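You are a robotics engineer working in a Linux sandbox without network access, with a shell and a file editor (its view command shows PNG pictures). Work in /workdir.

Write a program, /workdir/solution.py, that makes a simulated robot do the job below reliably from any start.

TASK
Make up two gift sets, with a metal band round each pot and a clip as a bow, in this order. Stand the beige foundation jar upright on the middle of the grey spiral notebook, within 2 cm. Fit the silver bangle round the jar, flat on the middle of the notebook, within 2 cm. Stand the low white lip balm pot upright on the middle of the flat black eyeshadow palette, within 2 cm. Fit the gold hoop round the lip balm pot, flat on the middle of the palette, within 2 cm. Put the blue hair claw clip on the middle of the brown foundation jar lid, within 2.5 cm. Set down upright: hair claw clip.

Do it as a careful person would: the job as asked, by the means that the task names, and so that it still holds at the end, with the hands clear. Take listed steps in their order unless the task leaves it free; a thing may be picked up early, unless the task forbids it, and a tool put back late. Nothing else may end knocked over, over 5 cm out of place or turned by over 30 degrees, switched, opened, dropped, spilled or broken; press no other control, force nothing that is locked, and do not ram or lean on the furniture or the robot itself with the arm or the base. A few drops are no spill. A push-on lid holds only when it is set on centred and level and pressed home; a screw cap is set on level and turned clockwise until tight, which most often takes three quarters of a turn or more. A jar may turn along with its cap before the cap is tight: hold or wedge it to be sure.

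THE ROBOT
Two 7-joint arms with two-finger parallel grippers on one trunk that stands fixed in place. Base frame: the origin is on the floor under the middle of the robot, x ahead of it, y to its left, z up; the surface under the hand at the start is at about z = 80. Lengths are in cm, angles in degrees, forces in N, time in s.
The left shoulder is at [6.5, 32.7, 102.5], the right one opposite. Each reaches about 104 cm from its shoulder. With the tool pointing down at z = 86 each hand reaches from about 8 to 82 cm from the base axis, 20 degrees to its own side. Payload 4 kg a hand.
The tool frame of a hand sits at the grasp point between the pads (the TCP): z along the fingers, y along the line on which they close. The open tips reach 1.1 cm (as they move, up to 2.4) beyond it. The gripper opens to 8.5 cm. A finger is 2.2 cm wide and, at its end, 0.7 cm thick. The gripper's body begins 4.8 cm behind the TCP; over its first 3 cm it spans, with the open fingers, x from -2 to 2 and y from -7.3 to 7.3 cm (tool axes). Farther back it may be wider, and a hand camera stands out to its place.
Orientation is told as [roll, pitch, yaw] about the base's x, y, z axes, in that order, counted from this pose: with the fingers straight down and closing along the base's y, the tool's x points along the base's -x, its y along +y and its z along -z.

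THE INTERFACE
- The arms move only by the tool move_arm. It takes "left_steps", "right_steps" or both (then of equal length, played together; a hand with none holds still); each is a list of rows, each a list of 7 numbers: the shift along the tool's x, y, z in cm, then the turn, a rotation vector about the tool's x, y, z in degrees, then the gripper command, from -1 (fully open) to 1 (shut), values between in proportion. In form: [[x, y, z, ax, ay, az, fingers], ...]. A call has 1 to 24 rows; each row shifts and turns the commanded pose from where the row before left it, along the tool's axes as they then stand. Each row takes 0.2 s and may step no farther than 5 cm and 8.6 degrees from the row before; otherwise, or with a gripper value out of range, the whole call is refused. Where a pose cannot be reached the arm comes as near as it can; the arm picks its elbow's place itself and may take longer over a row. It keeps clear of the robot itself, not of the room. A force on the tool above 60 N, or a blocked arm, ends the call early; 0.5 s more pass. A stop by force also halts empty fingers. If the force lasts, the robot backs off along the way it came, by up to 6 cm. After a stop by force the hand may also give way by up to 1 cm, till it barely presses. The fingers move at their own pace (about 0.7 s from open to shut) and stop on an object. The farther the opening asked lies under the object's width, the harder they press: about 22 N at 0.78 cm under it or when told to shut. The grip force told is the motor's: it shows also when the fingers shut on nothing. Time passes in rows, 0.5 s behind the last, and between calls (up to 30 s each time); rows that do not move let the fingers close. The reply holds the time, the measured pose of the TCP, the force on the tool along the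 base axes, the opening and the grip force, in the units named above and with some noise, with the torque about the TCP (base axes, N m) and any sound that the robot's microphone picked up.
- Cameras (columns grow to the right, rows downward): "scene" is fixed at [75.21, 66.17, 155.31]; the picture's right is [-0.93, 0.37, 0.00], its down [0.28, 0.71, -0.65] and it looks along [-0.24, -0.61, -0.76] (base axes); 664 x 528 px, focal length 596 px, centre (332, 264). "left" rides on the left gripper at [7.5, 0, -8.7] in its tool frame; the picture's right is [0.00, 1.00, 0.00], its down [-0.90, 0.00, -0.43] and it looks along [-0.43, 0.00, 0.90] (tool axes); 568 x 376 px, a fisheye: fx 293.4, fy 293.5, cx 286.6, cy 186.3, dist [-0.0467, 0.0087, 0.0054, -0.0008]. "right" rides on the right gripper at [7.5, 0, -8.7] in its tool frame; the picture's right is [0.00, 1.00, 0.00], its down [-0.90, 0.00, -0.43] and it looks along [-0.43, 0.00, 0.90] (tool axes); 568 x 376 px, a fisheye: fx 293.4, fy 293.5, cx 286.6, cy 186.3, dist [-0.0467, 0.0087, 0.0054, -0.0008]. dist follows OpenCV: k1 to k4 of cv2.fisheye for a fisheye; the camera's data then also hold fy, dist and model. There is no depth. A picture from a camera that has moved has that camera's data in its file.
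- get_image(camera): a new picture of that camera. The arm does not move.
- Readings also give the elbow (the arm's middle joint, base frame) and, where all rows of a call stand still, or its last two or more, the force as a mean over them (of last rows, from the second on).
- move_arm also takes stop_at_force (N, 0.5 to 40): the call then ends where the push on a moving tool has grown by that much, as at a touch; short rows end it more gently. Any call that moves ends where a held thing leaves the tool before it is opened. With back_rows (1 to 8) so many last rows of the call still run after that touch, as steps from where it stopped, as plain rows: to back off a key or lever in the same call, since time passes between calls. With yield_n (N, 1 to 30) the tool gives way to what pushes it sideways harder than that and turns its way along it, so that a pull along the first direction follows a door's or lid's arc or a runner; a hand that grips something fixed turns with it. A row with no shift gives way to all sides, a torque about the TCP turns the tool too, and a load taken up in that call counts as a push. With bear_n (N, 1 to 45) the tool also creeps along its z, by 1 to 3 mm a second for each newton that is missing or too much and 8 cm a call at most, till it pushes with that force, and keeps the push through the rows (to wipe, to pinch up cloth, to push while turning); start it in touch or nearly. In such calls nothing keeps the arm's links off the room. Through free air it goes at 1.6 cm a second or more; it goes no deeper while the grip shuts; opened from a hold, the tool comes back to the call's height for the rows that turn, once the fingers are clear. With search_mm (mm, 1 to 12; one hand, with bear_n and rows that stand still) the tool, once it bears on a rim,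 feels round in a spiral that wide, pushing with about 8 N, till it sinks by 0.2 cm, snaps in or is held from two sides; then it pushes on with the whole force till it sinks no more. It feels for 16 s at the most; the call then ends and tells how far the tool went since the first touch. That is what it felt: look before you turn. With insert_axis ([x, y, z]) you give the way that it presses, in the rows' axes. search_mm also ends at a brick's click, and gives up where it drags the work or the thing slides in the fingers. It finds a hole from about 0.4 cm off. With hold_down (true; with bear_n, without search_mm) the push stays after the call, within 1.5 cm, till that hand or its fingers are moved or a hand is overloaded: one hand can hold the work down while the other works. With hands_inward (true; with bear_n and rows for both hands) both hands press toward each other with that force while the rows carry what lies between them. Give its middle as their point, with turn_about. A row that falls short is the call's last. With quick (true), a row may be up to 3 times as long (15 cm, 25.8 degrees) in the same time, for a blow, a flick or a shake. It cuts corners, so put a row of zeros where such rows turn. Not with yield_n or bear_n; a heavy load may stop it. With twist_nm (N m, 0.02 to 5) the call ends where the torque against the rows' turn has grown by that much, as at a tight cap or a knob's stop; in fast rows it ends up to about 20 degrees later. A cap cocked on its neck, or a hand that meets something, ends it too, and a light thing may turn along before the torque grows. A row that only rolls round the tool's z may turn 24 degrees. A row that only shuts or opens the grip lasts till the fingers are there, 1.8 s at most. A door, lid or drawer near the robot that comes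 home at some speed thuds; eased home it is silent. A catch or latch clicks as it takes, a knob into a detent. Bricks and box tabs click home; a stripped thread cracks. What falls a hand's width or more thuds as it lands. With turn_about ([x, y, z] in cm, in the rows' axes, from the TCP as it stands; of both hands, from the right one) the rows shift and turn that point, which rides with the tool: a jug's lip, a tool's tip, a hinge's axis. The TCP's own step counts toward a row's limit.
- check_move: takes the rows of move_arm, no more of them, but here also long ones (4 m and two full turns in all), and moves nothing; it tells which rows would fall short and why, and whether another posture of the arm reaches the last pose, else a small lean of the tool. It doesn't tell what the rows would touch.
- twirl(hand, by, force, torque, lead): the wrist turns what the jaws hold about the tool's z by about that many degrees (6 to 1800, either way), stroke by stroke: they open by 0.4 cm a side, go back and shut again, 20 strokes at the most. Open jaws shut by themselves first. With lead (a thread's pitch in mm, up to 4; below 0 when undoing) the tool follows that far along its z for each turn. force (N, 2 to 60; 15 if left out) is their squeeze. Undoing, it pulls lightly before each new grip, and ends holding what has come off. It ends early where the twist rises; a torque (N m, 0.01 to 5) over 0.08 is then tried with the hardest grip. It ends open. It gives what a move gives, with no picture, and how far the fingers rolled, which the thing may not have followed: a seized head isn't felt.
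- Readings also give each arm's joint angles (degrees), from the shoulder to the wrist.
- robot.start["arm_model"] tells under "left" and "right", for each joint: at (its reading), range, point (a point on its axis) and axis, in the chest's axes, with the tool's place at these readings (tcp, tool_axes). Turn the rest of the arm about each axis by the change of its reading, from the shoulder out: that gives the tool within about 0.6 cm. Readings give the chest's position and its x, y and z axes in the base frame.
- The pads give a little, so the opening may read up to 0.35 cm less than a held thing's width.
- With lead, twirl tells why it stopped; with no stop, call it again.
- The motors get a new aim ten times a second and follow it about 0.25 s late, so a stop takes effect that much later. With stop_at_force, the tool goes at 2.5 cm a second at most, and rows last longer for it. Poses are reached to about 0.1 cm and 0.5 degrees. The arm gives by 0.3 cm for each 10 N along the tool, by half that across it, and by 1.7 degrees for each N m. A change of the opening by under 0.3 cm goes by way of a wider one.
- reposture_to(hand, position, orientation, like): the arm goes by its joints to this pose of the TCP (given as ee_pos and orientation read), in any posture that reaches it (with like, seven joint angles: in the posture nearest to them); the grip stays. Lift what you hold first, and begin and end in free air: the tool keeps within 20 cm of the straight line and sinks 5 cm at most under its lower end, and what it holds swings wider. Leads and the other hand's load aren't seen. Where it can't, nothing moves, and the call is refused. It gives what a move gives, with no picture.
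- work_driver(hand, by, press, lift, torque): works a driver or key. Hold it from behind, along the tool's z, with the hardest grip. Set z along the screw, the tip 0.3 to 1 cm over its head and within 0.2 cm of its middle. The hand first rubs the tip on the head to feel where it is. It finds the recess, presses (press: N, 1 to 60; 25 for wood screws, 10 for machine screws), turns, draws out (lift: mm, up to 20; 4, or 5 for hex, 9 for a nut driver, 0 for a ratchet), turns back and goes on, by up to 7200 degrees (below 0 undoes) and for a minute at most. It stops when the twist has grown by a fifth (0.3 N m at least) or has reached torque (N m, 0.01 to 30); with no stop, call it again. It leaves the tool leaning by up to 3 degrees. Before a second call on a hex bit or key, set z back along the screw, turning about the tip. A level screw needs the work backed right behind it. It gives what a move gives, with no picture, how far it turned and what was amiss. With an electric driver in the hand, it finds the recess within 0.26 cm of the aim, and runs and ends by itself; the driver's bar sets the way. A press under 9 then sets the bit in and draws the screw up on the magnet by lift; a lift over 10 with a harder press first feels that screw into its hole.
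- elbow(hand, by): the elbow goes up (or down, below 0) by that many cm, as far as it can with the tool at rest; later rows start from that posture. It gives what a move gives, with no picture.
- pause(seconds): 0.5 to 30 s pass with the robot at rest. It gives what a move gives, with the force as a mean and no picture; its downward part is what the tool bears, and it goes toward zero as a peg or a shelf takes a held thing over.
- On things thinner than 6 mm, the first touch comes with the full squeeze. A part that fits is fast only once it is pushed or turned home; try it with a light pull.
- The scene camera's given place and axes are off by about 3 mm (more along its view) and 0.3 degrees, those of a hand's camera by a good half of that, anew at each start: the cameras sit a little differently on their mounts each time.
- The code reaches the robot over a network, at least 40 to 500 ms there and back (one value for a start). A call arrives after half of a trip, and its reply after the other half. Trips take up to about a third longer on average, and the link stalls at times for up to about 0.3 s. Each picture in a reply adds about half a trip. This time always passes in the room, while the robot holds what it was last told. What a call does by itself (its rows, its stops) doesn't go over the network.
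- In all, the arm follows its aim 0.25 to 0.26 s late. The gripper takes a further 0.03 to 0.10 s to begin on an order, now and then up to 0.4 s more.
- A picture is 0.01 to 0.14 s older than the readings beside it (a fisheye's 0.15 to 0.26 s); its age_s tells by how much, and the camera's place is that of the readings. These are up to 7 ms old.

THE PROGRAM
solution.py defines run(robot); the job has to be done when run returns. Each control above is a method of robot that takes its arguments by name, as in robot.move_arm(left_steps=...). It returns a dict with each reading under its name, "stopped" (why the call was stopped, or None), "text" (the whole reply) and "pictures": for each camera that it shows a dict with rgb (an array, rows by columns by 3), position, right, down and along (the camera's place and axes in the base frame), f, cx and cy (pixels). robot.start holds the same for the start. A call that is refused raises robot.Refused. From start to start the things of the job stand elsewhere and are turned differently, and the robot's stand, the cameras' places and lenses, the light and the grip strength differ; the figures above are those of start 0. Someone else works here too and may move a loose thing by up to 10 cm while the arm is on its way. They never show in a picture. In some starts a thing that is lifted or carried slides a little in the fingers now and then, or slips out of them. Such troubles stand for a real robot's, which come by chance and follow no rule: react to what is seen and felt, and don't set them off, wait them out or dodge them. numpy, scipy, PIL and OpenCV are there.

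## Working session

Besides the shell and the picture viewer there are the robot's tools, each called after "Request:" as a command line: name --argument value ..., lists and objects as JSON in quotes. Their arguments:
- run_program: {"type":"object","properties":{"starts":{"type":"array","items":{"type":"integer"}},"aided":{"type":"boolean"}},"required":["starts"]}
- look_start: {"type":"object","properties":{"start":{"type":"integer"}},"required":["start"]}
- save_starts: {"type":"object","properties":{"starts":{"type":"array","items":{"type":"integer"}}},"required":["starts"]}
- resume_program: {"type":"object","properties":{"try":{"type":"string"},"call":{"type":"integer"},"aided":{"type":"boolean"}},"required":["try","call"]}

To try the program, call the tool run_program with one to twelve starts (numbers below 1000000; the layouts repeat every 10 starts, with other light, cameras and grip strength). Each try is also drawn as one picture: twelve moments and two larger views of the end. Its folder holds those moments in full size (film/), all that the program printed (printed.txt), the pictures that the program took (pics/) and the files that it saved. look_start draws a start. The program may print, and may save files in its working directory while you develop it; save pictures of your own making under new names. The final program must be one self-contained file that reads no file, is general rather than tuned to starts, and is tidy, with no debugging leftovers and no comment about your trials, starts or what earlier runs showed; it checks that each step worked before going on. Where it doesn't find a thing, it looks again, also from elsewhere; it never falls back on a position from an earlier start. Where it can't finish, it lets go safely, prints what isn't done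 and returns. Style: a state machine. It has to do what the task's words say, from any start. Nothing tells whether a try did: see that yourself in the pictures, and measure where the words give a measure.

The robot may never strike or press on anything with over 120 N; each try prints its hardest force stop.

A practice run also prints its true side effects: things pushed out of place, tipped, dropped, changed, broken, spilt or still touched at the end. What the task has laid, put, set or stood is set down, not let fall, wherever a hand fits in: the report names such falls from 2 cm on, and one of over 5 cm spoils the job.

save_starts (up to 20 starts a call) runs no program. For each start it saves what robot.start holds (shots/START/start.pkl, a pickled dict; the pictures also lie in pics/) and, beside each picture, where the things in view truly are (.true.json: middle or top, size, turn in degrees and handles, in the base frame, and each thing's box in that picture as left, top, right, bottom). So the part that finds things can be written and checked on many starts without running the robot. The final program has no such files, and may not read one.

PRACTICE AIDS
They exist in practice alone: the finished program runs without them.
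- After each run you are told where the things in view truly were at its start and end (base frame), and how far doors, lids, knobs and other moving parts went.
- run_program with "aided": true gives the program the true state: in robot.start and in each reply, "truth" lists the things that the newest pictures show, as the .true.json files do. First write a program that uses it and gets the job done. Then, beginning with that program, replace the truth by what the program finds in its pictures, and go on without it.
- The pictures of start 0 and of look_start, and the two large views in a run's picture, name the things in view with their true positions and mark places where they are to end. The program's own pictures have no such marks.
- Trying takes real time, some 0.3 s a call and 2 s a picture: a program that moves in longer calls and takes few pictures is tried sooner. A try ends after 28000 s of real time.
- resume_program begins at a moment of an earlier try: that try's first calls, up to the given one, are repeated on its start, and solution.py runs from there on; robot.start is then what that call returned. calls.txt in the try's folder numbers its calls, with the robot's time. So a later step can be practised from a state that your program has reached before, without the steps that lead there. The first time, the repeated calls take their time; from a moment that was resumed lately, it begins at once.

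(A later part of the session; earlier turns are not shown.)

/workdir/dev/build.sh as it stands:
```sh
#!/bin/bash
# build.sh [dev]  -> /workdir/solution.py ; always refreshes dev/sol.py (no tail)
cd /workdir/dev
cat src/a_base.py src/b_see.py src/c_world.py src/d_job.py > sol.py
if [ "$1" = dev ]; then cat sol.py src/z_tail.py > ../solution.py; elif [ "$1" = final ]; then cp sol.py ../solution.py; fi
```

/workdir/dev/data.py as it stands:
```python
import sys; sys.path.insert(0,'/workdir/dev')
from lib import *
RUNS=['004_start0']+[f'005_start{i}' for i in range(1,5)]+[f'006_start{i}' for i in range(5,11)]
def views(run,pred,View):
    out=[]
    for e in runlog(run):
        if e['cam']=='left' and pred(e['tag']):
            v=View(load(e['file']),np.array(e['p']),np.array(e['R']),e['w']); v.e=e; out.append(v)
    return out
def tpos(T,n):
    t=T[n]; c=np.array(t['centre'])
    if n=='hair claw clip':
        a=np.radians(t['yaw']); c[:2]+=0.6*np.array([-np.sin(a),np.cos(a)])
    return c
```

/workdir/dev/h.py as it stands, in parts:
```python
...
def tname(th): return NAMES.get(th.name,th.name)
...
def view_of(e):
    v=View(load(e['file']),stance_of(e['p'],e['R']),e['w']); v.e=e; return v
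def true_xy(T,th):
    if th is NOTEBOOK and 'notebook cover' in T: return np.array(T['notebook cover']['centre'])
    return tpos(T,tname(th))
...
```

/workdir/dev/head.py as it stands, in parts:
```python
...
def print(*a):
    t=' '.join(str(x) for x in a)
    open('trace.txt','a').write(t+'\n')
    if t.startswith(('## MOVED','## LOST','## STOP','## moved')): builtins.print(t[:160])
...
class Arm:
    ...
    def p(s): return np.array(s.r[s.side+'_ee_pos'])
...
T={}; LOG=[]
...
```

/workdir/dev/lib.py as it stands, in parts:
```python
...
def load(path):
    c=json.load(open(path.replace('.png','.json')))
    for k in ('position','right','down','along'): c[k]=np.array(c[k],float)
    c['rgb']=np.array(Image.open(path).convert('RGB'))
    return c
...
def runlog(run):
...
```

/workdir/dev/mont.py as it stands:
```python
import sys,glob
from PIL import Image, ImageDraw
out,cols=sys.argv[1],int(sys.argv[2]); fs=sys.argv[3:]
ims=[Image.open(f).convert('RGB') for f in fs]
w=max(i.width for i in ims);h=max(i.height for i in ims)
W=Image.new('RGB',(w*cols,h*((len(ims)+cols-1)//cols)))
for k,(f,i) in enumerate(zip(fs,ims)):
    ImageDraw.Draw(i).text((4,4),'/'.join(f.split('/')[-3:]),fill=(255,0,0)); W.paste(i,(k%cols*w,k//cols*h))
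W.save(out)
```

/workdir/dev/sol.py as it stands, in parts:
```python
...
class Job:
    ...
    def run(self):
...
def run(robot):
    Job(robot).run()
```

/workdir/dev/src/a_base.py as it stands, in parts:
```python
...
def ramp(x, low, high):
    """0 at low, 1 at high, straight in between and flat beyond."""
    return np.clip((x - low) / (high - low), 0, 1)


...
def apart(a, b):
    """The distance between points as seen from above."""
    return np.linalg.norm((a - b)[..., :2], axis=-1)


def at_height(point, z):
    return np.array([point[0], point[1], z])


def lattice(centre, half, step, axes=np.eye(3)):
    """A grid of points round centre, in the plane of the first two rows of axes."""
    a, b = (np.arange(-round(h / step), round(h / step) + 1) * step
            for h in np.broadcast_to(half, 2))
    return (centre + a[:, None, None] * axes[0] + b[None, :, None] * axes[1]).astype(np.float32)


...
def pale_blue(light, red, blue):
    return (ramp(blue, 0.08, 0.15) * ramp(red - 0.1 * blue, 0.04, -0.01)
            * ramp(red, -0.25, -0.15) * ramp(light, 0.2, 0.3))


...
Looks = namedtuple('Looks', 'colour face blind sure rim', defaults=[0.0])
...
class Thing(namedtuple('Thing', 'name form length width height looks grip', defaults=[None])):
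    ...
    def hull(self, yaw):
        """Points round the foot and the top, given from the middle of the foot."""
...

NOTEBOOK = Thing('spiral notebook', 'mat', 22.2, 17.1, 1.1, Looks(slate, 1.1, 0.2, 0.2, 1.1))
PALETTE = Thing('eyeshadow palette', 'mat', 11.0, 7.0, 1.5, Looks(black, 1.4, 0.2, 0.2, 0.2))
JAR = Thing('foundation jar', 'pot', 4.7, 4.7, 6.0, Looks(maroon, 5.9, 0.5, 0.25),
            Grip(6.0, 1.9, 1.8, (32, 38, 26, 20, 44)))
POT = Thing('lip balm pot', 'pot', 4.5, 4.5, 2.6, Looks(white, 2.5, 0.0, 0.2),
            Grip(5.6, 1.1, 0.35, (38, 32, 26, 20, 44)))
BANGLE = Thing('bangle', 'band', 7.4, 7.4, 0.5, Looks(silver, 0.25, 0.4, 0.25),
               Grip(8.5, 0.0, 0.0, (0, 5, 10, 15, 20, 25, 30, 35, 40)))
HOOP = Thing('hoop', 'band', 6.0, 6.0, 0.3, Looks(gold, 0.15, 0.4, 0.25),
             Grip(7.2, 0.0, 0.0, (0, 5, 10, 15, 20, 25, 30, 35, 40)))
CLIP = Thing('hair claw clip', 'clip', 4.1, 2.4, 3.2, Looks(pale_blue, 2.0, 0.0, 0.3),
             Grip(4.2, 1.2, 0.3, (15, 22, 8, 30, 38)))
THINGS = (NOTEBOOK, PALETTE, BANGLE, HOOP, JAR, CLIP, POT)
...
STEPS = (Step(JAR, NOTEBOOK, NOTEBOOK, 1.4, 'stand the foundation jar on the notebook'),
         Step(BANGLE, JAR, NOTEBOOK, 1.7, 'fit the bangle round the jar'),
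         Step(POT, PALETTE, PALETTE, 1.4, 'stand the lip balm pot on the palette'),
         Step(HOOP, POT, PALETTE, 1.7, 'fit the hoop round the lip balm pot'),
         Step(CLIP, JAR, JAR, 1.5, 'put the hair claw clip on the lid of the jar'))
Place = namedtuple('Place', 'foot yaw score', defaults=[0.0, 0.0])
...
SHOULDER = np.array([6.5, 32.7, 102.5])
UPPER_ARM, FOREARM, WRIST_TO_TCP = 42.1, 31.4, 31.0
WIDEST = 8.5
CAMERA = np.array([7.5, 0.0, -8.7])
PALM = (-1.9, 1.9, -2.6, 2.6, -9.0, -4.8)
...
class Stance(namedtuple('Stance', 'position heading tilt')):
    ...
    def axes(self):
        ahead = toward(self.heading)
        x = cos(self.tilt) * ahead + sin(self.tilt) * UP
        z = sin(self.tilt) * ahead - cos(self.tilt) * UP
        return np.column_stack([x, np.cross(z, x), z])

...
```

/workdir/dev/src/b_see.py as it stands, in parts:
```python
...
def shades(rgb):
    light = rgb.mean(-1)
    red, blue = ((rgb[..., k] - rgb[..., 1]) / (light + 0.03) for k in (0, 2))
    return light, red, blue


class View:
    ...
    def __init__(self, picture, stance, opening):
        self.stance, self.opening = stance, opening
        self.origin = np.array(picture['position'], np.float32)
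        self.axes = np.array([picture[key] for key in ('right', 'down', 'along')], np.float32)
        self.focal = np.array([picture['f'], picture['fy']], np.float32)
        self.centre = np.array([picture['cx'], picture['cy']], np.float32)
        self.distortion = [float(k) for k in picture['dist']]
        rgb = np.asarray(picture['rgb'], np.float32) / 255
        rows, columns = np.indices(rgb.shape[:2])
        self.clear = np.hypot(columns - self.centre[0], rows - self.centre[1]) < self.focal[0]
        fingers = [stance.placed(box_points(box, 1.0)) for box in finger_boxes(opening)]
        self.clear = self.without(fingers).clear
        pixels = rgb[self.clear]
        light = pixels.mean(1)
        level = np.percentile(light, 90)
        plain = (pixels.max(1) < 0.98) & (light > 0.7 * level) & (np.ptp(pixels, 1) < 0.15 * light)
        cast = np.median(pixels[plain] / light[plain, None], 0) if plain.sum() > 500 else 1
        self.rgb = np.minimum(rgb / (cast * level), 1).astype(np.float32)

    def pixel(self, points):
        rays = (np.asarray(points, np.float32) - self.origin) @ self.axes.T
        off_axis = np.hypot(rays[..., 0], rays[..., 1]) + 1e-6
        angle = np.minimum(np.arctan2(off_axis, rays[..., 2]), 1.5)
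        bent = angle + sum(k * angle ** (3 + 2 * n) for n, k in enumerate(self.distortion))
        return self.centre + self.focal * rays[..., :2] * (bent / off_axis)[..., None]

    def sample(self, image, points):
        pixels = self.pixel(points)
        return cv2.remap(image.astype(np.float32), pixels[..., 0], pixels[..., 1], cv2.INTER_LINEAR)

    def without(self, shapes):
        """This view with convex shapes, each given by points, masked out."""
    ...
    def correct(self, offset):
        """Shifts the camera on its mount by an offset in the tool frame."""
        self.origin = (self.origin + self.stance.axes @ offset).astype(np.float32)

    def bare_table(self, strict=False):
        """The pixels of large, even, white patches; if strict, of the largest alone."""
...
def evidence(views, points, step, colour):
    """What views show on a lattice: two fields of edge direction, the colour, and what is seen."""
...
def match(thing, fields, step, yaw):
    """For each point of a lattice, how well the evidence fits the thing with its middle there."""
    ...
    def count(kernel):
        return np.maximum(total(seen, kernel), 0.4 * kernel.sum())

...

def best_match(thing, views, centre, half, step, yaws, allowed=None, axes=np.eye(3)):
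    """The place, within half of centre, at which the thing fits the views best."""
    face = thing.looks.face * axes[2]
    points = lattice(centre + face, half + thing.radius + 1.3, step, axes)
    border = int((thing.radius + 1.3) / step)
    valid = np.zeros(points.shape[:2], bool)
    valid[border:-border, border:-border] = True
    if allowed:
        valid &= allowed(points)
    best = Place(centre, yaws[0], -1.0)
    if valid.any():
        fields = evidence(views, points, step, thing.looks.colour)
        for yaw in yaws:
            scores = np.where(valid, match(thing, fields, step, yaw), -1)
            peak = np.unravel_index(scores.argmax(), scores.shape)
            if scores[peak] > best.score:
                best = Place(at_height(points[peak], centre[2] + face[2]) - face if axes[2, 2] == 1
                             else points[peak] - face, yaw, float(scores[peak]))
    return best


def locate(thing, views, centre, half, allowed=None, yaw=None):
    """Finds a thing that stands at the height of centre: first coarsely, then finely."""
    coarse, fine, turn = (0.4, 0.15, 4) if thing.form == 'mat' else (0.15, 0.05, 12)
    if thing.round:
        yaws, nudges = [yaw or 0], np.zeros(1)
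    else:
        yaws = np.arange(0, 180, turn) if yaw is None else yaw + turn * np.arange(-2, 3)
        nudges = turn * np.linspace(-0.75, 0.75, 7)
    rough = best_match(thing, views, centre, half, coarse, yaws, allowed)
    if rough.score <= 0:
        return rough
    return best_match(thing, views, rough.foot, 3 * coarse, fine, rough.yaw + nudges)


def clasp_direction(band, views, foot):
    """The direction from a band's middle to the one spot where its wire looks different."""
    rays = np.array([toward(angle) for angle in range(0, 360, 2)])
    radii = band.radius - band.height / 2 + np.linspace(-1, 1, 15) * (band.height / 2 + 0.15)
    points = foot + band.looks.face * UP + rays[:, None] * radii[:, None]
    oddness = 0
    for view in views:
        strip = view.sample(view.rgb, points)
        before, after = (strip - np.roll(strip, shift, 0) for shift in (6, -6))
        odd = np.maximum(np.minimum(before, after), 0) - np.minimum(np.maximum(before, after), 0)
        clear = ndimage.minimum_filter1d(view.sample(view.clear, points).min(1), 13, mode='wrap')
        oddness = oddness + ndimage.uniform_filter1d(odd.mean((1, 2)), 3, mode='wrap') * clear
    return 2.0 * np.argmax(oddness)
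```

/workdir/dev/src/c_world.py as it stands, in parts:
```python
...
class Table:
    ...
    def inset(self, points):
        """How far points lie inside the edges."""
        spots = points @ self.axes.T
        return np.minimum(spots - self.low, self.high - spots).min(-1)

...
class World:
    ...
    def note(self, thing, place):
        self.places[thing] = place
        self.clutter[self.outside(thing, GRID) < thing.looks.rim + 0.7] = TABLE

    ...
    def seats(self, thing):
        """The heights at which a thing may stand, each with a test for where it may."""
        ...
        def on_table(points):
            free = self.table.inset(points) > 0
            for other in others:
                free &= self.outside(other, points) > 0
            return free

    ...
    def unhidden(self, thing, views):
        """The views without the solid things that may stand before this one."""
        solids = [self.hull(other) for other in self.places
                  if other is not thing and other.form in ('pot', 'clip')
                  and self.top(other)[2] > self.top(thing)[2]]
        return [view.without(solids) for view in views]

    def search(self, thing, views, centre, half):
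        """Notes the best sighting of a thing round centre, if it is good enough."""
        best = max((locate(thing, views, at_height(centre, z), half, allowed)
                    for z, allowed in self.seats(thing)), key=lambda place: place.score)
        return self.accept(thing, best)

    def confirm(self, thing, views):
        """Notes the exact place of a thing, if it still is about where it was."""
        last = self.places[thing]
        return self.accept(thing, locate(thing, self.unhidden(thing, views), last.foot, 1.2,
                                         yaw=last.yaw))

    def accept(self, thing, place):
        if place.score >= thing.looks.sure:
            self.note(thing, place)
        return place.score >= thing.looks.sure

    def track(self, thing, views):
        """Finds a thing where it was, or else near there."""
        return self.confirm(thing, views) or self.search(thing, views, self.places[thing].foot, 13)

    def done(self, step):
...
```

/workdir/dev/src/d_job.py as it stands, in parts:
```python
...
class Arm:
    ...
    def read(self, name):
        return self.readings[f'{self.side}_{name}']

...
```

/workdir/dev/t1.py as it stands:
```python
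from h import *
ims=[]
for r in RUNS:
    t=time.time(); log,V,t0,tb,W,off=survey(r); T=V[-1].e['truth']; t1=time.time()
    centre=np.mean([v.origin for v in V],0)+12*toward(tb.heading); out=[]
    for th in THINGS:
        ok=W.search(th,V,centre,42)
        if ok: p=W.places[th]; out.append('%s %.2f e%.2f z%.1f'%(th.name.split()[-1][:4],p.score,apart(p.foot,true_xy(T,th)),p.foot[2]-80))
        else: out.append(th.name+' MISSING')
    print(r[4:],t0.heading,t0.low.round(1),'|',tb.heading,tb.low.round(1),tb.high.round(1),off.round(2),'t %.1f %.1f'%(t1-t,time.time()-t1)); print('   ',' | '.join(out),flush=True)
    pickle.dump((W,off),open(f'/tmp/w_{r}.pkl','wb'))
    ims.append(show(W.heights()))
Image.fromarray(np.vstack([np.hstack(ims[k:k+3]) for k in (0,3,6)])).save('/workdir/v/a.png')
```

View /workdir/v/a.png

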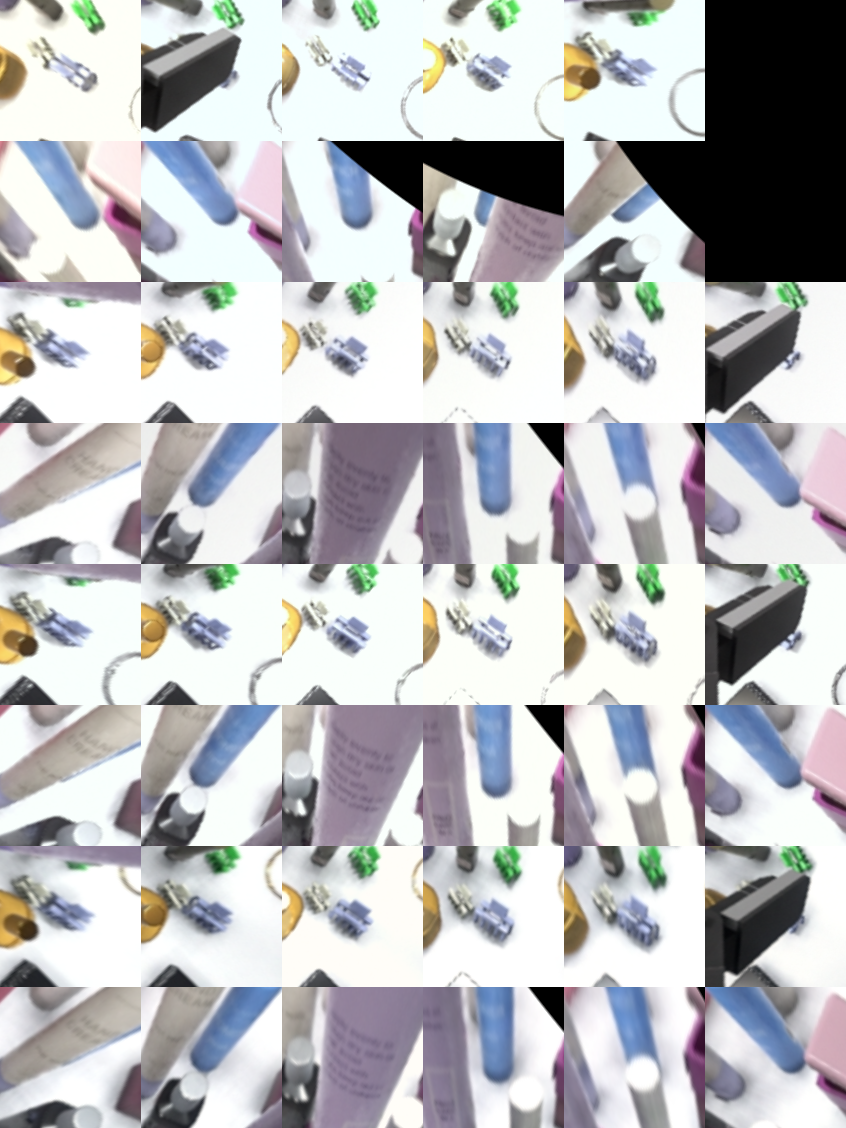

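```bash
cd /workdir/dev; python - <<'E'
import re
def sub(f,a,b):
    s=open(f).read(); assert s.count(a)==1,(f,a,s.count(a)); open(f,'w').write(s.replace(a,b))
sub('src/a_base.py','''    return (ramp(blue, 0.08, 0.15) * ramp(red - 0.1 * blue, 0.04, -0.01)
            * ramp(red, -0.25, -0.15) * ramp(light, 0.2, 0.3))''','''    return (ramp(blue, 0.06, 0.13) * ramp(red - 0.1 * blue, 0.03, -0.01)
            * ramp(red, -0.14, -0.09) * ramp(light, 0.2, 0.3))''')
sub('src/b_see.py','''        self.rgb = np.minimum(rgb / (cast * level), 1).astype(np.float32)
''','''        balanced = np.minimum(rgb / (cast * level), 1).astype(np.float32)
        self.rgb = np.where(rgb > 0.98, balanced.max(-1, keepdims=True), balanced)
''')
sub('src/b_see.py','''        bent = angle + sum(k * angle ** (3 + 2 * n) for n, k in enumerate(self.distortion))
''','''        square, (k1, k2, k3, k4) = angle * angle, self.distortion
        bent = angle * (1 + square * (k1 + square * (k2 + square * (k3 + square * k4))))
''')
s=open('src/b_see.py').read()
a=s.index('def best_match'); b=s.index('def clasp_direction')
s=s[:a]+'''def best_match(thing, views, centre, half, step, yaws, allowed=None, axes=np.eye(3)):
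    """The place, within half of centre in the plane of axes, at which the thing fits best."""
    border = int((thing.radius + 1.3) / step)
    feet = lattice(centre, half + border * step, step, axes)
    valid = np.pad(np.ones(np.array(feet.shape[:2]) - 2 * border, bool), border)
    if allowed:
        valid &= allowed(feet)
    best = Place(centre, yaws[0], -1.0)
    if not valid.any():
        return best
    crop = tuple(slice(span.start - border, span.stop + border)
                 for span in ndimage.find_objects(valid.astype(int))[0])
    feet, valid = feet[crop], valid[crop]
    face = (thing.looks.face * axes[2]).astype(np.float32)
    fields = evidence(views, feet + face, step, thing.looks.colour)
    for yaw in yaws:
        scores = np.where(valid, match(thing, fields, step, yaw), -1)
        peak = np.unravel_index(scores.argmax(), scores.shape)
        if scores[peak] > best.score:
            best = Place(feet[peak].astype(float), yaw, float(scores[peak]))
    return best


def locate(thing, views, centre, half, allowed=None, yaw=None):
    """Finds a thing that stands at the height of centre: first coarsely, then finely."""
    coarse, fine, turn = {'mat': (0.5, 0.15, 5), 'clip': (0.3, 0.06, 15)}.get(thing.form,
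                                                                             (0.15, 0.05, 0))
    if thing.round:
        yaws, nudges = [yaw or 0], np.zeros(1)
    else:
        yaws = np.arange(0, 180, turn) if yaw is None else yaw + turn * np.arange(-2, 3)
        nudges = turn * np.linspace(-0.8, 0.8, 9)
    rough = best_match(thing, views, centre, half, coarse, yaws, allowed)
    if rough.score <= 0:
        return rough
    return best_match(thing, views, rough.foot, 2 * coarse, fine, rough.yaw + nudges)


'''+s[b:]
open('src/b_see.py','w').write(s)
E
cat > ed.py <<'E'
def sub(f,a,b):
    f='/workdir/dev/src/'+f; s=open(f).read(); assert s.count(a)==1,(f,a,s.count(a)); open(f,'w').write(s.replace(a,b))
def between(f,a,b,new):
    f='/workdir/dev/src/'+f; s=open(f).read(); i=s.index(a); j=s.index(b,i); open(f,'w').write(s[:i]+new+s[j:])
E
./build.sh; python - <<'E'
s=open('t1.py').read()
s=s.replace("else: out.append(th.name+' MISSING')","""else: out.append(th.name+' MISSING')
        if ok and len(sys.argv)>1:
            f=max((locate(th,V,at_height(centre,z),42,lambda q:al(q)&(apart(q,true_xy(T,th))>(2.5 if th.form!='mat' else 6))) for z,al in W.seats(th)),key=lambda p:p.score)
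            out[-1]+=' /%.2f@%d,%d,%.0f'%(f.score,*f.foot[:2],f.foot[2]-80)""")
open('t1.py','w').write(s)
E
timeout 570 python t1.py f
```

```text
start0 -43.5 [22.3 24.8] | -45.5 [24.2 22.4] [120.2  63.9] [0.13 0.05 0.1 ] t 3.6 34.2
    note 0.34 e0.47 z0.0 /0.17@53,-5,0 | pale 0.57 e0.18 z0.0 /0.15@53,11,0 | bang 0.50 e0.18 z0.0 /0.15@86,9,0 | hoop 0.49 e0.25 z0.0 /0.10@40,0,1 | jar 0.51 e0.14 z0.0 /0.36@108,39,0 | clip 0.48 e0.32 z0.0 /0.26@87,27,0 | pot 0.34 e0.13 z0.0 /0.19@92,5,0
start1 -45.0 [29.1 23.5] | -45.5 [29.6 22.4] [125.  62.] [-0.02 -0.12 -0.02] t 4.2 37.9
    note 0.67 e0.27 z0.0 /0.28@50,6,0 | pale 0.40 e0.22 z0.0 /0.09@86,31,0 | bang 0.57 e0.21 z0.0 /0.10@75,10,0 | hoop 0.44 e0.18 z0.0 /0.14@71,27,0 | jar 0.48 e0.07 z0.0 /0.14@110,42,0 | clip 0.78 e0.19 z0.0 /0.24@90,33,0 | pot 0.50 e0.07 z0.0 /0.23@70,35,0
start2 -45.0 [24.  28.3] | -45.0 [24.  28.3] [119.9  67.9] [-0.09 -0.01 -0.07] t 4.1 36.6
    note 0.60 e0.08 z0.0 /0.26@56,-9,0 | pale 0.47 e0.14 z0.0 /0.09@86,24,0 | bang 0.58 e0.03 z0.0 /0.10@70,20,0 | hoop 0.50 e0.08 z0.0 /0.14@71,20,0 | jar 0.53 e0.03 z0.0 /0.13@89,8,0 | clip 0.75 e0.20 z0.0 /0.21@90,26,0 | pot 0.48 e0.03 z0.0 /0.23@70,28,0
start3 -45.0 [24.3 23.5] | -45.5 [24.  22.5] [119.9  62.5] [-0.03 -0.14 -0.03] t 4.5 37.8
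    note 0.50 e0.55 z0.0 /0.24@47,0,0 | pale 0.39 e0.20 z0.0 /0.09@82,27,0 | bang 0.50 e0.16 z0.0 /0.11@67,23,0 | hoop 0.44 e0.12 z0.0 /0.15@67,24,0 | jar 0.43 e0.06 z0.0 /0.16@108,40,0 | clip 0.66 e0.23 z0.0 /0.29@67,18,0 | pot 0.44 e0.10 z0.0 /0.21@66,31,0
start4 -44.5 [23.5 28.5] | -45.0 [23.5 28.3] [119.9  68.4] [-0.02  0.31 -0.02] t 4.1 37.4
    note 0.60 e0.15 z0.0 /0.29@64,-11,0 | pale 0.47 e0.11 z0.0 /0.09@86,24,0 | bang 0.57 e0.10 z0.0 /0.08@63,-5,1 | hoop 0.51 e0.03 z0.0 /0.14@71,20,0 | jar 0.60 e0.06 z0.0 /0.14@110,35,0 | clip 0.74 e0.11 z0.0 /0.24@90,23,0 | pot 0.53 e0.06 z0.0 /0.21@70,28,0
start5 -45.5 [24.8 22.5] | -45.5 [24.2 22.5] [120.2  63.1] [-0.12  0.12 -0.09] t 5.6 37.0
    note 0.61 e0.29 z0.0 /0.27@53,-5,0 | pale 0.36 e0.32 z0.0 /0.13@36,5,0 | bang 0.53 e0.15 z0.0 /0.09@74,-4,0 | hoop 0.49 e0.22 z0.0 /0.13@67,24,0 | jar 0.56 e0.10 z0.0 /0.14@108,41,0 | clip 0.63 e0.40 z0.0 /0.24@87,27,0 | pot 0.38 e0.10 z0.0 /0.24@105,19,0
start6 -45.0 [24.3 18.4] | -45.0 [23.5 18.4] [119.9  58. ] [0.09 0.04 0.07] t 5.5 41.1
    note 0.59 e0.14 z0.0 /0.28@57,-12,0 | pale 0.46 e0.23 z0.0 /0.09@79,31,0 | bang 0.63 e0.22 z0.0 /0.12@74,0,0 | hoop 0.49 e0.31 z0.0 /0.14@64,27,0 | jar 0.57 e0.16 z0.0 /0.14@103,42,0 | clip 0.81 e0.08 z0.0 /0.21@83,33,0 | pot 0.48 e0.22 z0.0 /0.26@63,35,0
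start7 -45.0 [28.6 23.5] | -45.0 [28.6 23.5] [125.   63.6] [ 0.07 -0.1   0.06] t 6.0 40.8
    note 0.59 e0.35 z0.0 /0.24@56,-2,0 | pale 0.45 e0.05 z0.0 /0.09@86,31,0 | bang 0.53 e0.17 z0.0 /0.09@65,12,0 | hoop 0.55 e0.15 z0.0 /0.13@71,27,0 | jar 0.57 e0.15 z0.0 /0.14@110,42,0 | clip 0.76 e0.11 z0.0 /0.26@90,33,0 | pot 0.46 e0.20 z0.0 /0.23@70,35,0
start8 -45.0 [24.  23.2] | -45.0 [23.8 23.2] [119.9  63.6] [0.12 0.1  0.09] t 4.8 40.0
    note 0.59 e0.14 z0.0 /0.26@53,-5,0 | pale 0.37 e0.17 z0.0 /0.08@82,27,0 | bang 0.60 e0.10 z0.0 /0.09@76,0,0 | hoop 0.48 e0.10 z0.0 /0.13@67,24,0 | jar 0.58 e0.08 z0.0 /0.15@108,41,0 | clip 0.58 e0.43 z0.0 /0.21@87,27,0 | pot 0.36 e0.15 z0.0 /0.25@105,19,0
start9 -45.0 [24.2 23.5] | -45.0 [23.8 23.5] [119.9  63.1] [-0.07  0.04 -0.06] t 5.7 42.2
    note 0.75 e0.08 z0.0 /0.36@60,-7,0 | pale 0.41 e0.15 z0.0 /0.14@52,14,0 | bang 0.66 e0.08 z0.0 /0.12@75,-3,0 | hoop 0.37 e0.10 z0.0 /0.15@67,24,0 | jar 0.57 e0.13 z0.0 /0.13@86,12,0 | clip 0.77 e0.22 z0.0 /0.20@87,30,0 | pot 0.50 e0.10 z0.0 /0.25@66,31,0
start10 -45.0 [24.  23.2] | -45.0 [23.8 23.2] [119.6  63.4] [-0.06  0.   -0.05] t 4.8 37.4
    note 0.59 e0.14 z0.0 /0.26@53,-5,0 | pale 0.45 e0.13 z0.0 /0.08@82,27,0 | bang 0.56 e0.02 z0.0 /0.09@73,2,0 | hoop 0.46 e0.05 z0.0 /0.13@67,24,0 | jar 0.53 e0.16 z0.0 /0.16@107,41,0 | clip 0.73 e0.29 z0.0 /0.24@87,27,0 | pot 0.45 e0.16 z0.0 /0.25@105,19,0
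```

```bash
cd /workdir/dev; python - <<'E'
from ed import *
sub('a_base.py','Looks(slate, 1.1, 0.2, 0.2, 1.1)','Looks(slate, 1.1, 0.2, 0.3, 1.1)')
sub('a_base.py','Looks(black, 1.4, 0.2, 0.2, 0.2)','Looks(black, 1.4, 0.2, 0.22, 0.2)')
sub('a_base.py','Looks(maroon, 5.9, 0.5, 0.25)','Looks(maroon, 5.9, 0.5, 0.3)')
sub('a_base.py','Looks(white, 2.5, 0.0, 0.2)','Looks(white, 2.5, 0.0, 0.28)')
sub('a_base.py','Looks(pale_blue, 2.0, 0.0, 0.3)','Looks(pale_blue, 2.0, 0.0, 0.38)')
sub('c_world.py','''            free = self.table.inset(points) > 0
''','''            free = (self.table.inset(points) > 0) & (apart(points, SHOULDER) < FARTHEST)
''')
sub('a_base.py','''WIDEST = 8.5
''','''FARTHEST = 92
WIDEST = 8.5
''')
between('c_world.py','    def search(self','    def track(self','''    def search(self, thing, views, centre, half):
        """Notes the best sighting of a thing round centre, if it is good enough."""
        best = max((locate(thing, views, at_height(centre, z), half, allowed)
                    for z, allowed in self.seats(thing)), key=lambda place: place.score)
        return self.accept(thing, best, thing.looks.sure)

    def confirm(self, thing, views):
        """Notes the exact place of a thing, if it still is about where it was."""
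        last = self.places[thing]
        # A mat that has been shifted along an edge still half fits its old place.
        half = 11 if thing.form == 'mat' else 1.2
        place = locate(thing, self.unhidden(thing, views), last.foot, half, yaw=last.yaw)
        near = apart(place.foot, last.foot) < 1.5
        return self.accept(thing, place, thing.looks.sure * (0.7 if near else 1))

    def accept(self, thing, place, least):
        if place.score >= least:
            self.note(thing, place)
        return place.score >= least

''')
E
./build.sh; cat > t3.py <<'E'
from h import *
TH={tname(t):t for t in THINGS}
def tplace(T,th):
    t=T[tname(th)]; z=t['foot_top_z'][0]
    return Place(at_height(true_xy(T,th),z),t['yaw']+(90 if th is NOTEBOOK else 0))
jobs=[(t,a,a) for t in('hover','pre') for a in (JAR,POT,BANGLE,HOOP,CLIP)]+[('over',s.thing,s.host) for s in STEPS]+[('after',s.thing,x) for s in STEPS for x in dict.fromkeys(s[:3])]
data={r:(runlog(r),)+pickle.load(open(f'/tmp/w_{r}.pkl','rb')) for r in RUNS[1:]}
for tag,a,b in jobs:
    out=[];out2=[]
    for r,(log,W,off) in data.items():
        es=[e for e in log if e['tag']==tag+' '+tname(a) and e['cam']=='left']
        if not es: continue
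        e=es[-1]; T=e['truth']; v=view_of(e); v.correct(off)
        if T[tname(b)]['tilt'] not in (0,1,2,179,180): continue
        W.places={th:tplace(T,th) for th in THINGS}; true=W.places[b]
        if tag=='over':
            if a.form!='band': v=v.without([W.hull(a)])
            del W.places[a]
        for o,shift in ((out,[0.3,-0.3,0]),(out2,[-4,5,0])):
            if o is out2 and tag=='hover': continue
            W.places[b]=true._replace(foot=true.foot+shift)
            ok=W.track(b,[v]); p=W.places[b]; err=np.linalg.norm(p.foot-true.foot)
            o.append(('%.2f/%.1f'%(p.score,err) if o is out else ('.' if err<0.7 else 'BAD%.2f/%.0f'%(p.score,err))) if ok else '--')
    print(tag,a.name.split()[-1],b.name.split()[-1],*out,'|',*out2,flush=True)
E
timeout 570 python t3.py
```

```text
hover jar jar 0.55/0.2 0.57/0.1 0.57/0.1 0.56/0.0 0.55/0.1 0.60/0.2 0.58/0.1 0.52/0.0 0.58/0.1 0.56/0.1 |
hover pot pot 0.49/0.2 0.45/0.1 0.44/0.1 0.51/0.1 0.35/0.1 0.53/0.1 0.57/0.1 0.32/0.1 0.38/0.1 0.49/0.1 |
hover bangle bangle 0.41/0.2 0.45/0.1 0.39/0.3 0.57/0.1 0.46/0.2 0.66/0.2 0.40/0.1 0.50/0.1 0.50/0.0 |
hover hoop hoop 0.46/0.2 0.47/0.1 0.43/0.2 0.40/0.1 0.54/0.1 0.72/0.2 0.67/0.2 0.34/0.1 0.61/0.2 0.56/0.1 |
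hover clip clip 0.78/0.0 0.74/0.0 0.70/0.3 0.73/0.2 0.57/0.2 0.75/0.2 0.74/0.3 0.70/0.1 0.75/0.2 0.74/0.1 |
pre jar jar 0.65/0.1 0.67/0.1 0.60/0.2 0.74/0.0 0.74/0.1 0.76/0.2 0.74/0.1 0.77/0.0 0.73/0.1 0.74/0.1 | . . . . . . . . . .
pre pot pot 0.48/0.1 0.49/0.1 0.45/0.3 0.45/0.1 0.47/0.2 0.55/0.1 0.50/0.1 0.51/0.1 0.51/0.1 0.48/0.1 | . . . . BAD0.36/10 . . . . .
pre bangle bangle 0.32/0.1 0.35/0.1 0.39/0.2 0.36/0.1 0.45/0.1 0.38/0.2 0.27/0.1 0.46/0.0 0.29/0.0 | . . . . . . . . .
pre hoop hoop 0.41/0.2 0.46/0.1 0.41/0.2 0.36/0.0 0.54/0.1 0.70/0.1 0.65/0.1 0.32/0.3 0.54/0.1 0.50/0.1 | . . . . . . . . . .
pre clip clip 0.79/0.1 0.73/0.1 0.67/0.3 0.72/0.2 0.75/0.2 0.73/0.3 0.75/0.3 0.79/0.2 0.76/0.2 0.70/0.2 | . . . . . . . . . .
over jar notebook 0.88/0.0 0.85/0.2 0.30/0.4 0.56/0.4 0.81/0.1 0.65/0.1 0.77/0.3 0.78/0.1 0.68/0.2 0.82/0.1 | . . -- . . . . . . .
over bangle jar 0.77/0.1 0.86/0.1 0.72/0.1 0.90/0.2 0.99/0.1 1.00/0.1 0.95/0.0 0.93/0.1 | . . . . . . . .
over pot palette 0.39/12.0 0.52/0.0 0.40/12.0 0.41/0.0 0.40/12.0 0.52/0.2 0.41/0.2 0.34/0.0 0.40/11.9 0.57/0.0 | BAD0.45/13 . BAD0.45/13 BAD0.34/14 BAD0.41/15 . BAD0.37/16 BAD0.44/16 BAD0.45/14 .
over hoop pot 0.75/0.2 0.73/0.1 0.81/0.1 0.69/0.1 0.97/0.0 0.66/0.1 0.67/0.1 | . . . . . . .
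over clip jar 0.42/0.1 0.23/1.4 0.22/1.6 0.43/0.1 0.28/1.6 0.40/1.4 0.42/1.4 0.25/1.6 0.47/0.1 0.33/1.2 | BAD0.38/1 -- -- BAD0.32/12 -- BAD0.40/1 . BAD0.30/16 . BAD0.33/1
after jar jar 0.84/0.1 0.93/0.0 0.79/0.1 0.96/0.0 0.96/0.1 0.99/0.1 0.99/0.1 0.95/0.0 0.92/0.1 0.93/0.0 | . . . . . . . . . .
after jar notebook 0.79/0.2 0.78/0.1 0.26/0.4 0.47/0.2 0.77/0.1 0.74/0.1 0.80/0.3 0.82/0.1 0.75/0.1 0.80/0.0 | . . -- . . . . . . .
after bangle bangle 0.44/0.2 0.26/0.9 -- 0.18/0.1 0.28/0.8 0.28/0.4 0.18/0.1 0.29/0.6 | . BAD0.26/1 -- . BAD0.28/1 . BAD0.30/1 .
after bangle jar 0.82/0.1 0.74/0.1 0.63/0.1 0.74/0.2 0.82/0.1 0.74/0.1 0.79/0.0 0.75/0.0 | . . . . . . . .
after bangle notebook 0.78/0.0 0.68/0.2 0.58/0.4 0.65/0.2 0.74/0.1 0.77/0.2 -- 0.70/0.1 | . . . . . . -- .
after pot pot 1.01/0.2 1.00/0.0 0.96/0.1 0.98/0.1 0.98/0.0 1.00/0.2 1.01/0.2 0.96/0.0 1.02/0.0 1.03/0.0 | . . . . . . . . . .
after pot palette 0.59/0.1 0.70/0.1 0.57/0.1 0.73/0.1 0.61/0.1 0.70/0.2 0.69/0.2 0.59/0.2 0.63/0.1 0.72/0.1 | BAD0.55/14 . BAD0.50/12 . BAD0.53/13 . . BAD0.53/13 BAD0.54/12 .
after hoop hoop 0.42/0.0 0.26/0.2 0.34/0.3 0.35/0.1 0.35/0.3 0.30/0.3 0.43/0.1 | . . . . . . .
after hoop pot 1.02/0.1 0.92/0.1 0.88/0.1 0.95/0.1 1.00/0.1 1.04/0.2 1.03/0.1 | . . . BAD0.29/7 BAD0.34/8 . .
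after hoop palette 0.71/0.2 0.65/0.1 0.56/0.1 0.84/0.1 0.60/0.1 0.68/0.1 0.73/0.2 | . . . . . . .
after clip clip 0.58/0.1 0.55/0.1 0.65/0.1 0.64/0.1 0.58/0.2 0.60/0.1 0.55/0.1 0.52/0.1 0.60/0.0 0.56/0.1 | BAD0.60/6 BAD0.58/6 BAD0.71/6 BAD0.69/6 BAD0.73/6 . . BAD0.63/6 BAD0.61/6 .
after clip jar 0.42/0.2 0.37/0.1 0.33/0.2 0.54/0.0 0.35/0.2 0.42/0.1 0.41/0.2 0.35/0.0 0.48/0.2 0.40/0.1 | . . . . . . . . . .
```

```bash
cd /workdir/dev; cat > t2.py <<'E'
from h import *
for r in ['005_start3','005_start4','006_start8','005_start1']:
    log=[e for e in runlog(r) if e['cam']=='left']; out=[]
    for e in log[:30]:
        v=view_of(e); rgb=load(e['file'])['rgb']/255.; px=rgb[v.clear]; l=px.mean(1); level=np.percentile(l,90)
        m=(px.max(1)<0.98)&(l>0.7*level)&(np.ptp(px,1)<0.15*l); c=np.median(px[m]/l[m,None],0)
        b=v.bare_table(True)&(rgb.max(-1)<0.98); c2=np.median(rgb[b]/rgb[b].mean(-1,keepdims=True),0) if b.sum()>200 else np.zeros(3)
        out.append('%s %.2f %+.0f%+.0f/%+.0f%+.0f'%(e['tag'][:2]+e['tag'].split()[-1][:2],level,100*(c[0]-c[1]),100*(c[2]-c[1]),100*(c2[0]-c2[1]),100*(c2[2]-c2[1])))
    print(r,' | '.join(out))
E
python t2.py
```

```text
005_start3 hoho 1.00 +1-2/+2-2 | susu 0.88 +1-1/+1-2 | susu 0.94 +1-1/+1-1 | susu 0.99 +1-2/+1-2 | susu 0.95 +0-1/+0-1 | susu 0.91 +0-0/+0+0 | susu 0.92 +1-1/+0-1 | hoja 0.96 +1-1/+0-1 | prja 0.87 +1-1/+1-1 | heja 0.95 +1-1/+1-1 | lija 0.89 +1-1/+1-1 | hija 0.97 +0-1/+0-1 | ovja 0.91 -0-0/+0-0 | afja 0.95 -0+0/-0+0 | hoba 0.98 +0-1/+0-1 | prba 0.88 +0-1/+0-1 | heba 0.98 +1-2/+0-2 | liba 0.92 +0-1/+0-1 | hiba 1.00 +1-2/+1-3 | ovba 0.85 -0+0/-0+0 | afba 1.00 +0-1/+1-2 | hopo 0.88 +0-1/+0-1 | prpo 0.86 +1-1/+0-1 | hepo 0.92 +1-2/+0-1 | lipo 0.92 +1-1/+0-1 | hipo 0.90 +0-1/+0-1 | ovpo 0.97 +1-2/+1-2 | afpo 0.96 +0-1/+0-1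 | hoea 0.99 +1-2/+1-2 | prea 0.90 +1-1/+0-1
005_start4 hoho 1.00 +4-5/+5-5 | susu 1.00 +4-3/+5-4 | susu 1.00 +3-3/+5-4 | susu 0.94 +2-3/+2-3 | susu 1.00 +3-4/+4-4 | susu 1.00 +3-4/+5-5 | susu 1.00 +2-3/+2-3 | hoja 1.00 +2-2/+4-3 | prja 0.99 +2-2/+4-2 | heja 1.00 +1-2/+2-1 | lija 0.92 +1-2/+3-2 | hija 0.96 +2-3/+2-3 | ovja 1.00 +3-4/+3-5 | afja 0.94 +2-3/+2-2 | hoba 1.00 +1-3/+2-3 | prba 0.89 +1-2/+1-2 | heba 0.99 +1-3/+1-3 | lolo 0.96 +1-2/+1-2 | rere 1.00 +2-3/+3-4 | hoba 1.00 +1-3/+2-4 | prba 1.00 +1-3/+2-3 | heba 1.00 +1-3/+2-3 | lolo 1.00 +1-3/+2-3 | rere 0.96 +1-2/+1-2 | hoba 0.97 +1-2/+1-3 | prba 0.96 +1-2/+1-2 | heba 0.99 +1-3/+1-3 | lolo 0.93 +1-2/+1-2 | rere 1.00 +2-3/+3-4 | hopo 1.00 +2-2/+1-2
006_start8 hoho 0.93 +1-0/+1-0 | susu 0.99 +2+0/+1-0 | susu 0.99 +1+0/+1-0 | susu 0.98 +1+0/+1-0 | susu 1.00 +2+1/+1-0 | susu 0.87 +1+0/+1-0 | susu 0.95 +1-0/+1-0 | hoja 1.00 +2+1/+1-0 | prja 1.00 +1+0/+1-0 | heja 0.99 +1-0/+1-0 | lija 1.00 +1+0/+1-0 | hija 0.95 +1+0/+1-0 | ovja 0.89 +1+0/+1-0 | afja 0.96 +1+1/+1-0 | hoba 0.94 +1-0/+1-0 | prba 0.92 +1+0/+1-0 | heba 0.91 +1-0/+1-0 | liba 0.96 +1+0/+1-0 | hiba 0.90 +1+0/+1-0 | ovba 0.93 +1+0/+1-0 | afba 0.99 -1+6/+2+1 | hopo 0.97 +1-0/+1-0 | prpo 1.00 +1+0/+1+0 | hepo 0.95 +1-0/+1-0 | lipo 1.00 +1+1/+1+0 | hipo 0.94 +1-0/+1-0 | ovpo 0.89 +1-0/+1-0 | afpo 0.91 +1-0/+1-0 | hoea 0.88 +2+0/+1-0 | prea 0.88 +2+0/+1-0
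005_start1 hoho 0.97 -4+2/-4+2 | susu 0.90 -4+2/-4+1 | susu 0.84 -4+2/-4+1 | susu 1.00 -4+2/-4+2 | susu 0.93 -4+1/-4+1 | susu 0.85 -4+0/-4-1 | susu 0.93 -4+2/-4+2 | hoja 0.89 -4+1/-3+1 | prja 0.95 -4+2/-5+2 | heja 0.84 -4+2/-4+2 | lija 0.87 -4+2/-4+2 | hija 0.92 -4+1/-4+1 | ovja 0.83 -5+1/-4+1 | afja 0.98 -5+2/-5+2 | hoba 0.86 -3+1/-4+2 | prba 0.94 -4+2/-4+2 | heba 0.84 -4+2/-4+2 | liba 0.90 -4+2/-4+2 | hiba 0.99 -5+2/-5+2 | ovba 0.92 -4+1/-4+1 | afba 0.90 -4+1/-4+1 | hopo 0.88 -5+2/-5+2 | prpo 0.83 -5+2/-5+2 | hepo 0.82 -5+3/-6+3 | lipo 0.79 -5+3/-5+3 | hipo 0.84 -5+2/-5+2 | ovpo 0.90 -5+2/-5+2 | afpo 0.91 -5+2/-5+2 | hoea 0.99 -5+2/-5+2 | prea 0.87 -5+2/-5+2
```

```bash
cd /workdir/dev; cat > t2.py <<'E'
from h import *
fs=[]
for r in RUNS[1:]:
    log=[e for e in runlog(r) if e['cam']=='left']; out=[]
    for e in log:
        if e['tag'] in('after foundation jar','over foundation jar','after bangle') or e is log[5]:
            v=view_of(e); T=e['truth']; c=at_height(true_xy(T,NOTEBOOK),81.1); P=lattice(c,7,0.3); m=(v.sample(v.clear,P)>0.9)&(apart(P,c)>5)
            l,rd,b=shades(v.sample(v.rgb,P)[m]); out.append('%.2f %+.2f %+.2f'%(np.median(l),np.median(rd),np.median(b)))
            if r in('005_start3',): fs.append(e['file'])
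    print(r,' | '.join(out))
import subprocess; subprocess.run(['python','mont.py','../v/a.png','2',*fs])
E
python t2.py
```

```text
005_start1 0.63 -0.04 +0.10 | 0.57 -0.03 +0.09 | 0.61 -0.03 +0.08 | 0.57 -0.03 +0.09
005_start2 0.59 -0.02 +0.07 | 0.54 -0.02 +0.07 | 0.59 -0.02 +0.07 | 0.56 -0.02 +0.07
005_start3 0.58 -0.01 +0.04 | 0.53 -0.01 +0.04 | 0.60 -0.01 +0.04 | 0.58 -0.01 +0.05
005_start4 0.54 -0.02 +0.07 | 0.47 -0.01 +0.06 | 0.58 -0.01 +0.06
006_start5 0.67 -0.02 +0.06 | 0.66 -0.02 +0.06 | 0.67 -0.02 +0.06 | 0.63 -0.01 +0.07
006_start6 0.50 -0.01 +0.08 | 0.43 -0.01 +0.06 | 0.54 -0.01 +0.07 | 0.52 -0.01 +0.07
006_start7 0.61 -0.02 +0.07 | 0.55 -0.02 +0.07 | 0.58 -0.02 +0.07 | 0.54 -0.02 +0.07
006_start8 0.73 -0.02 +0.09 | 0.71 -0.02 +0.08 | 0.72 -0.02 +0.08 | 0.70 +0.00 +0.03
006_start9 0.53 -0.02 +0.07 | 0.49 -0.02 +0.07 | 0.55 -0.02 +0.07
006_start10 0.62 -0.02 +0.06 | 0.54 -0.03 +0.07 | 0.57 -0.03 +0.08 | 0.53 -0.02 +0.07
```

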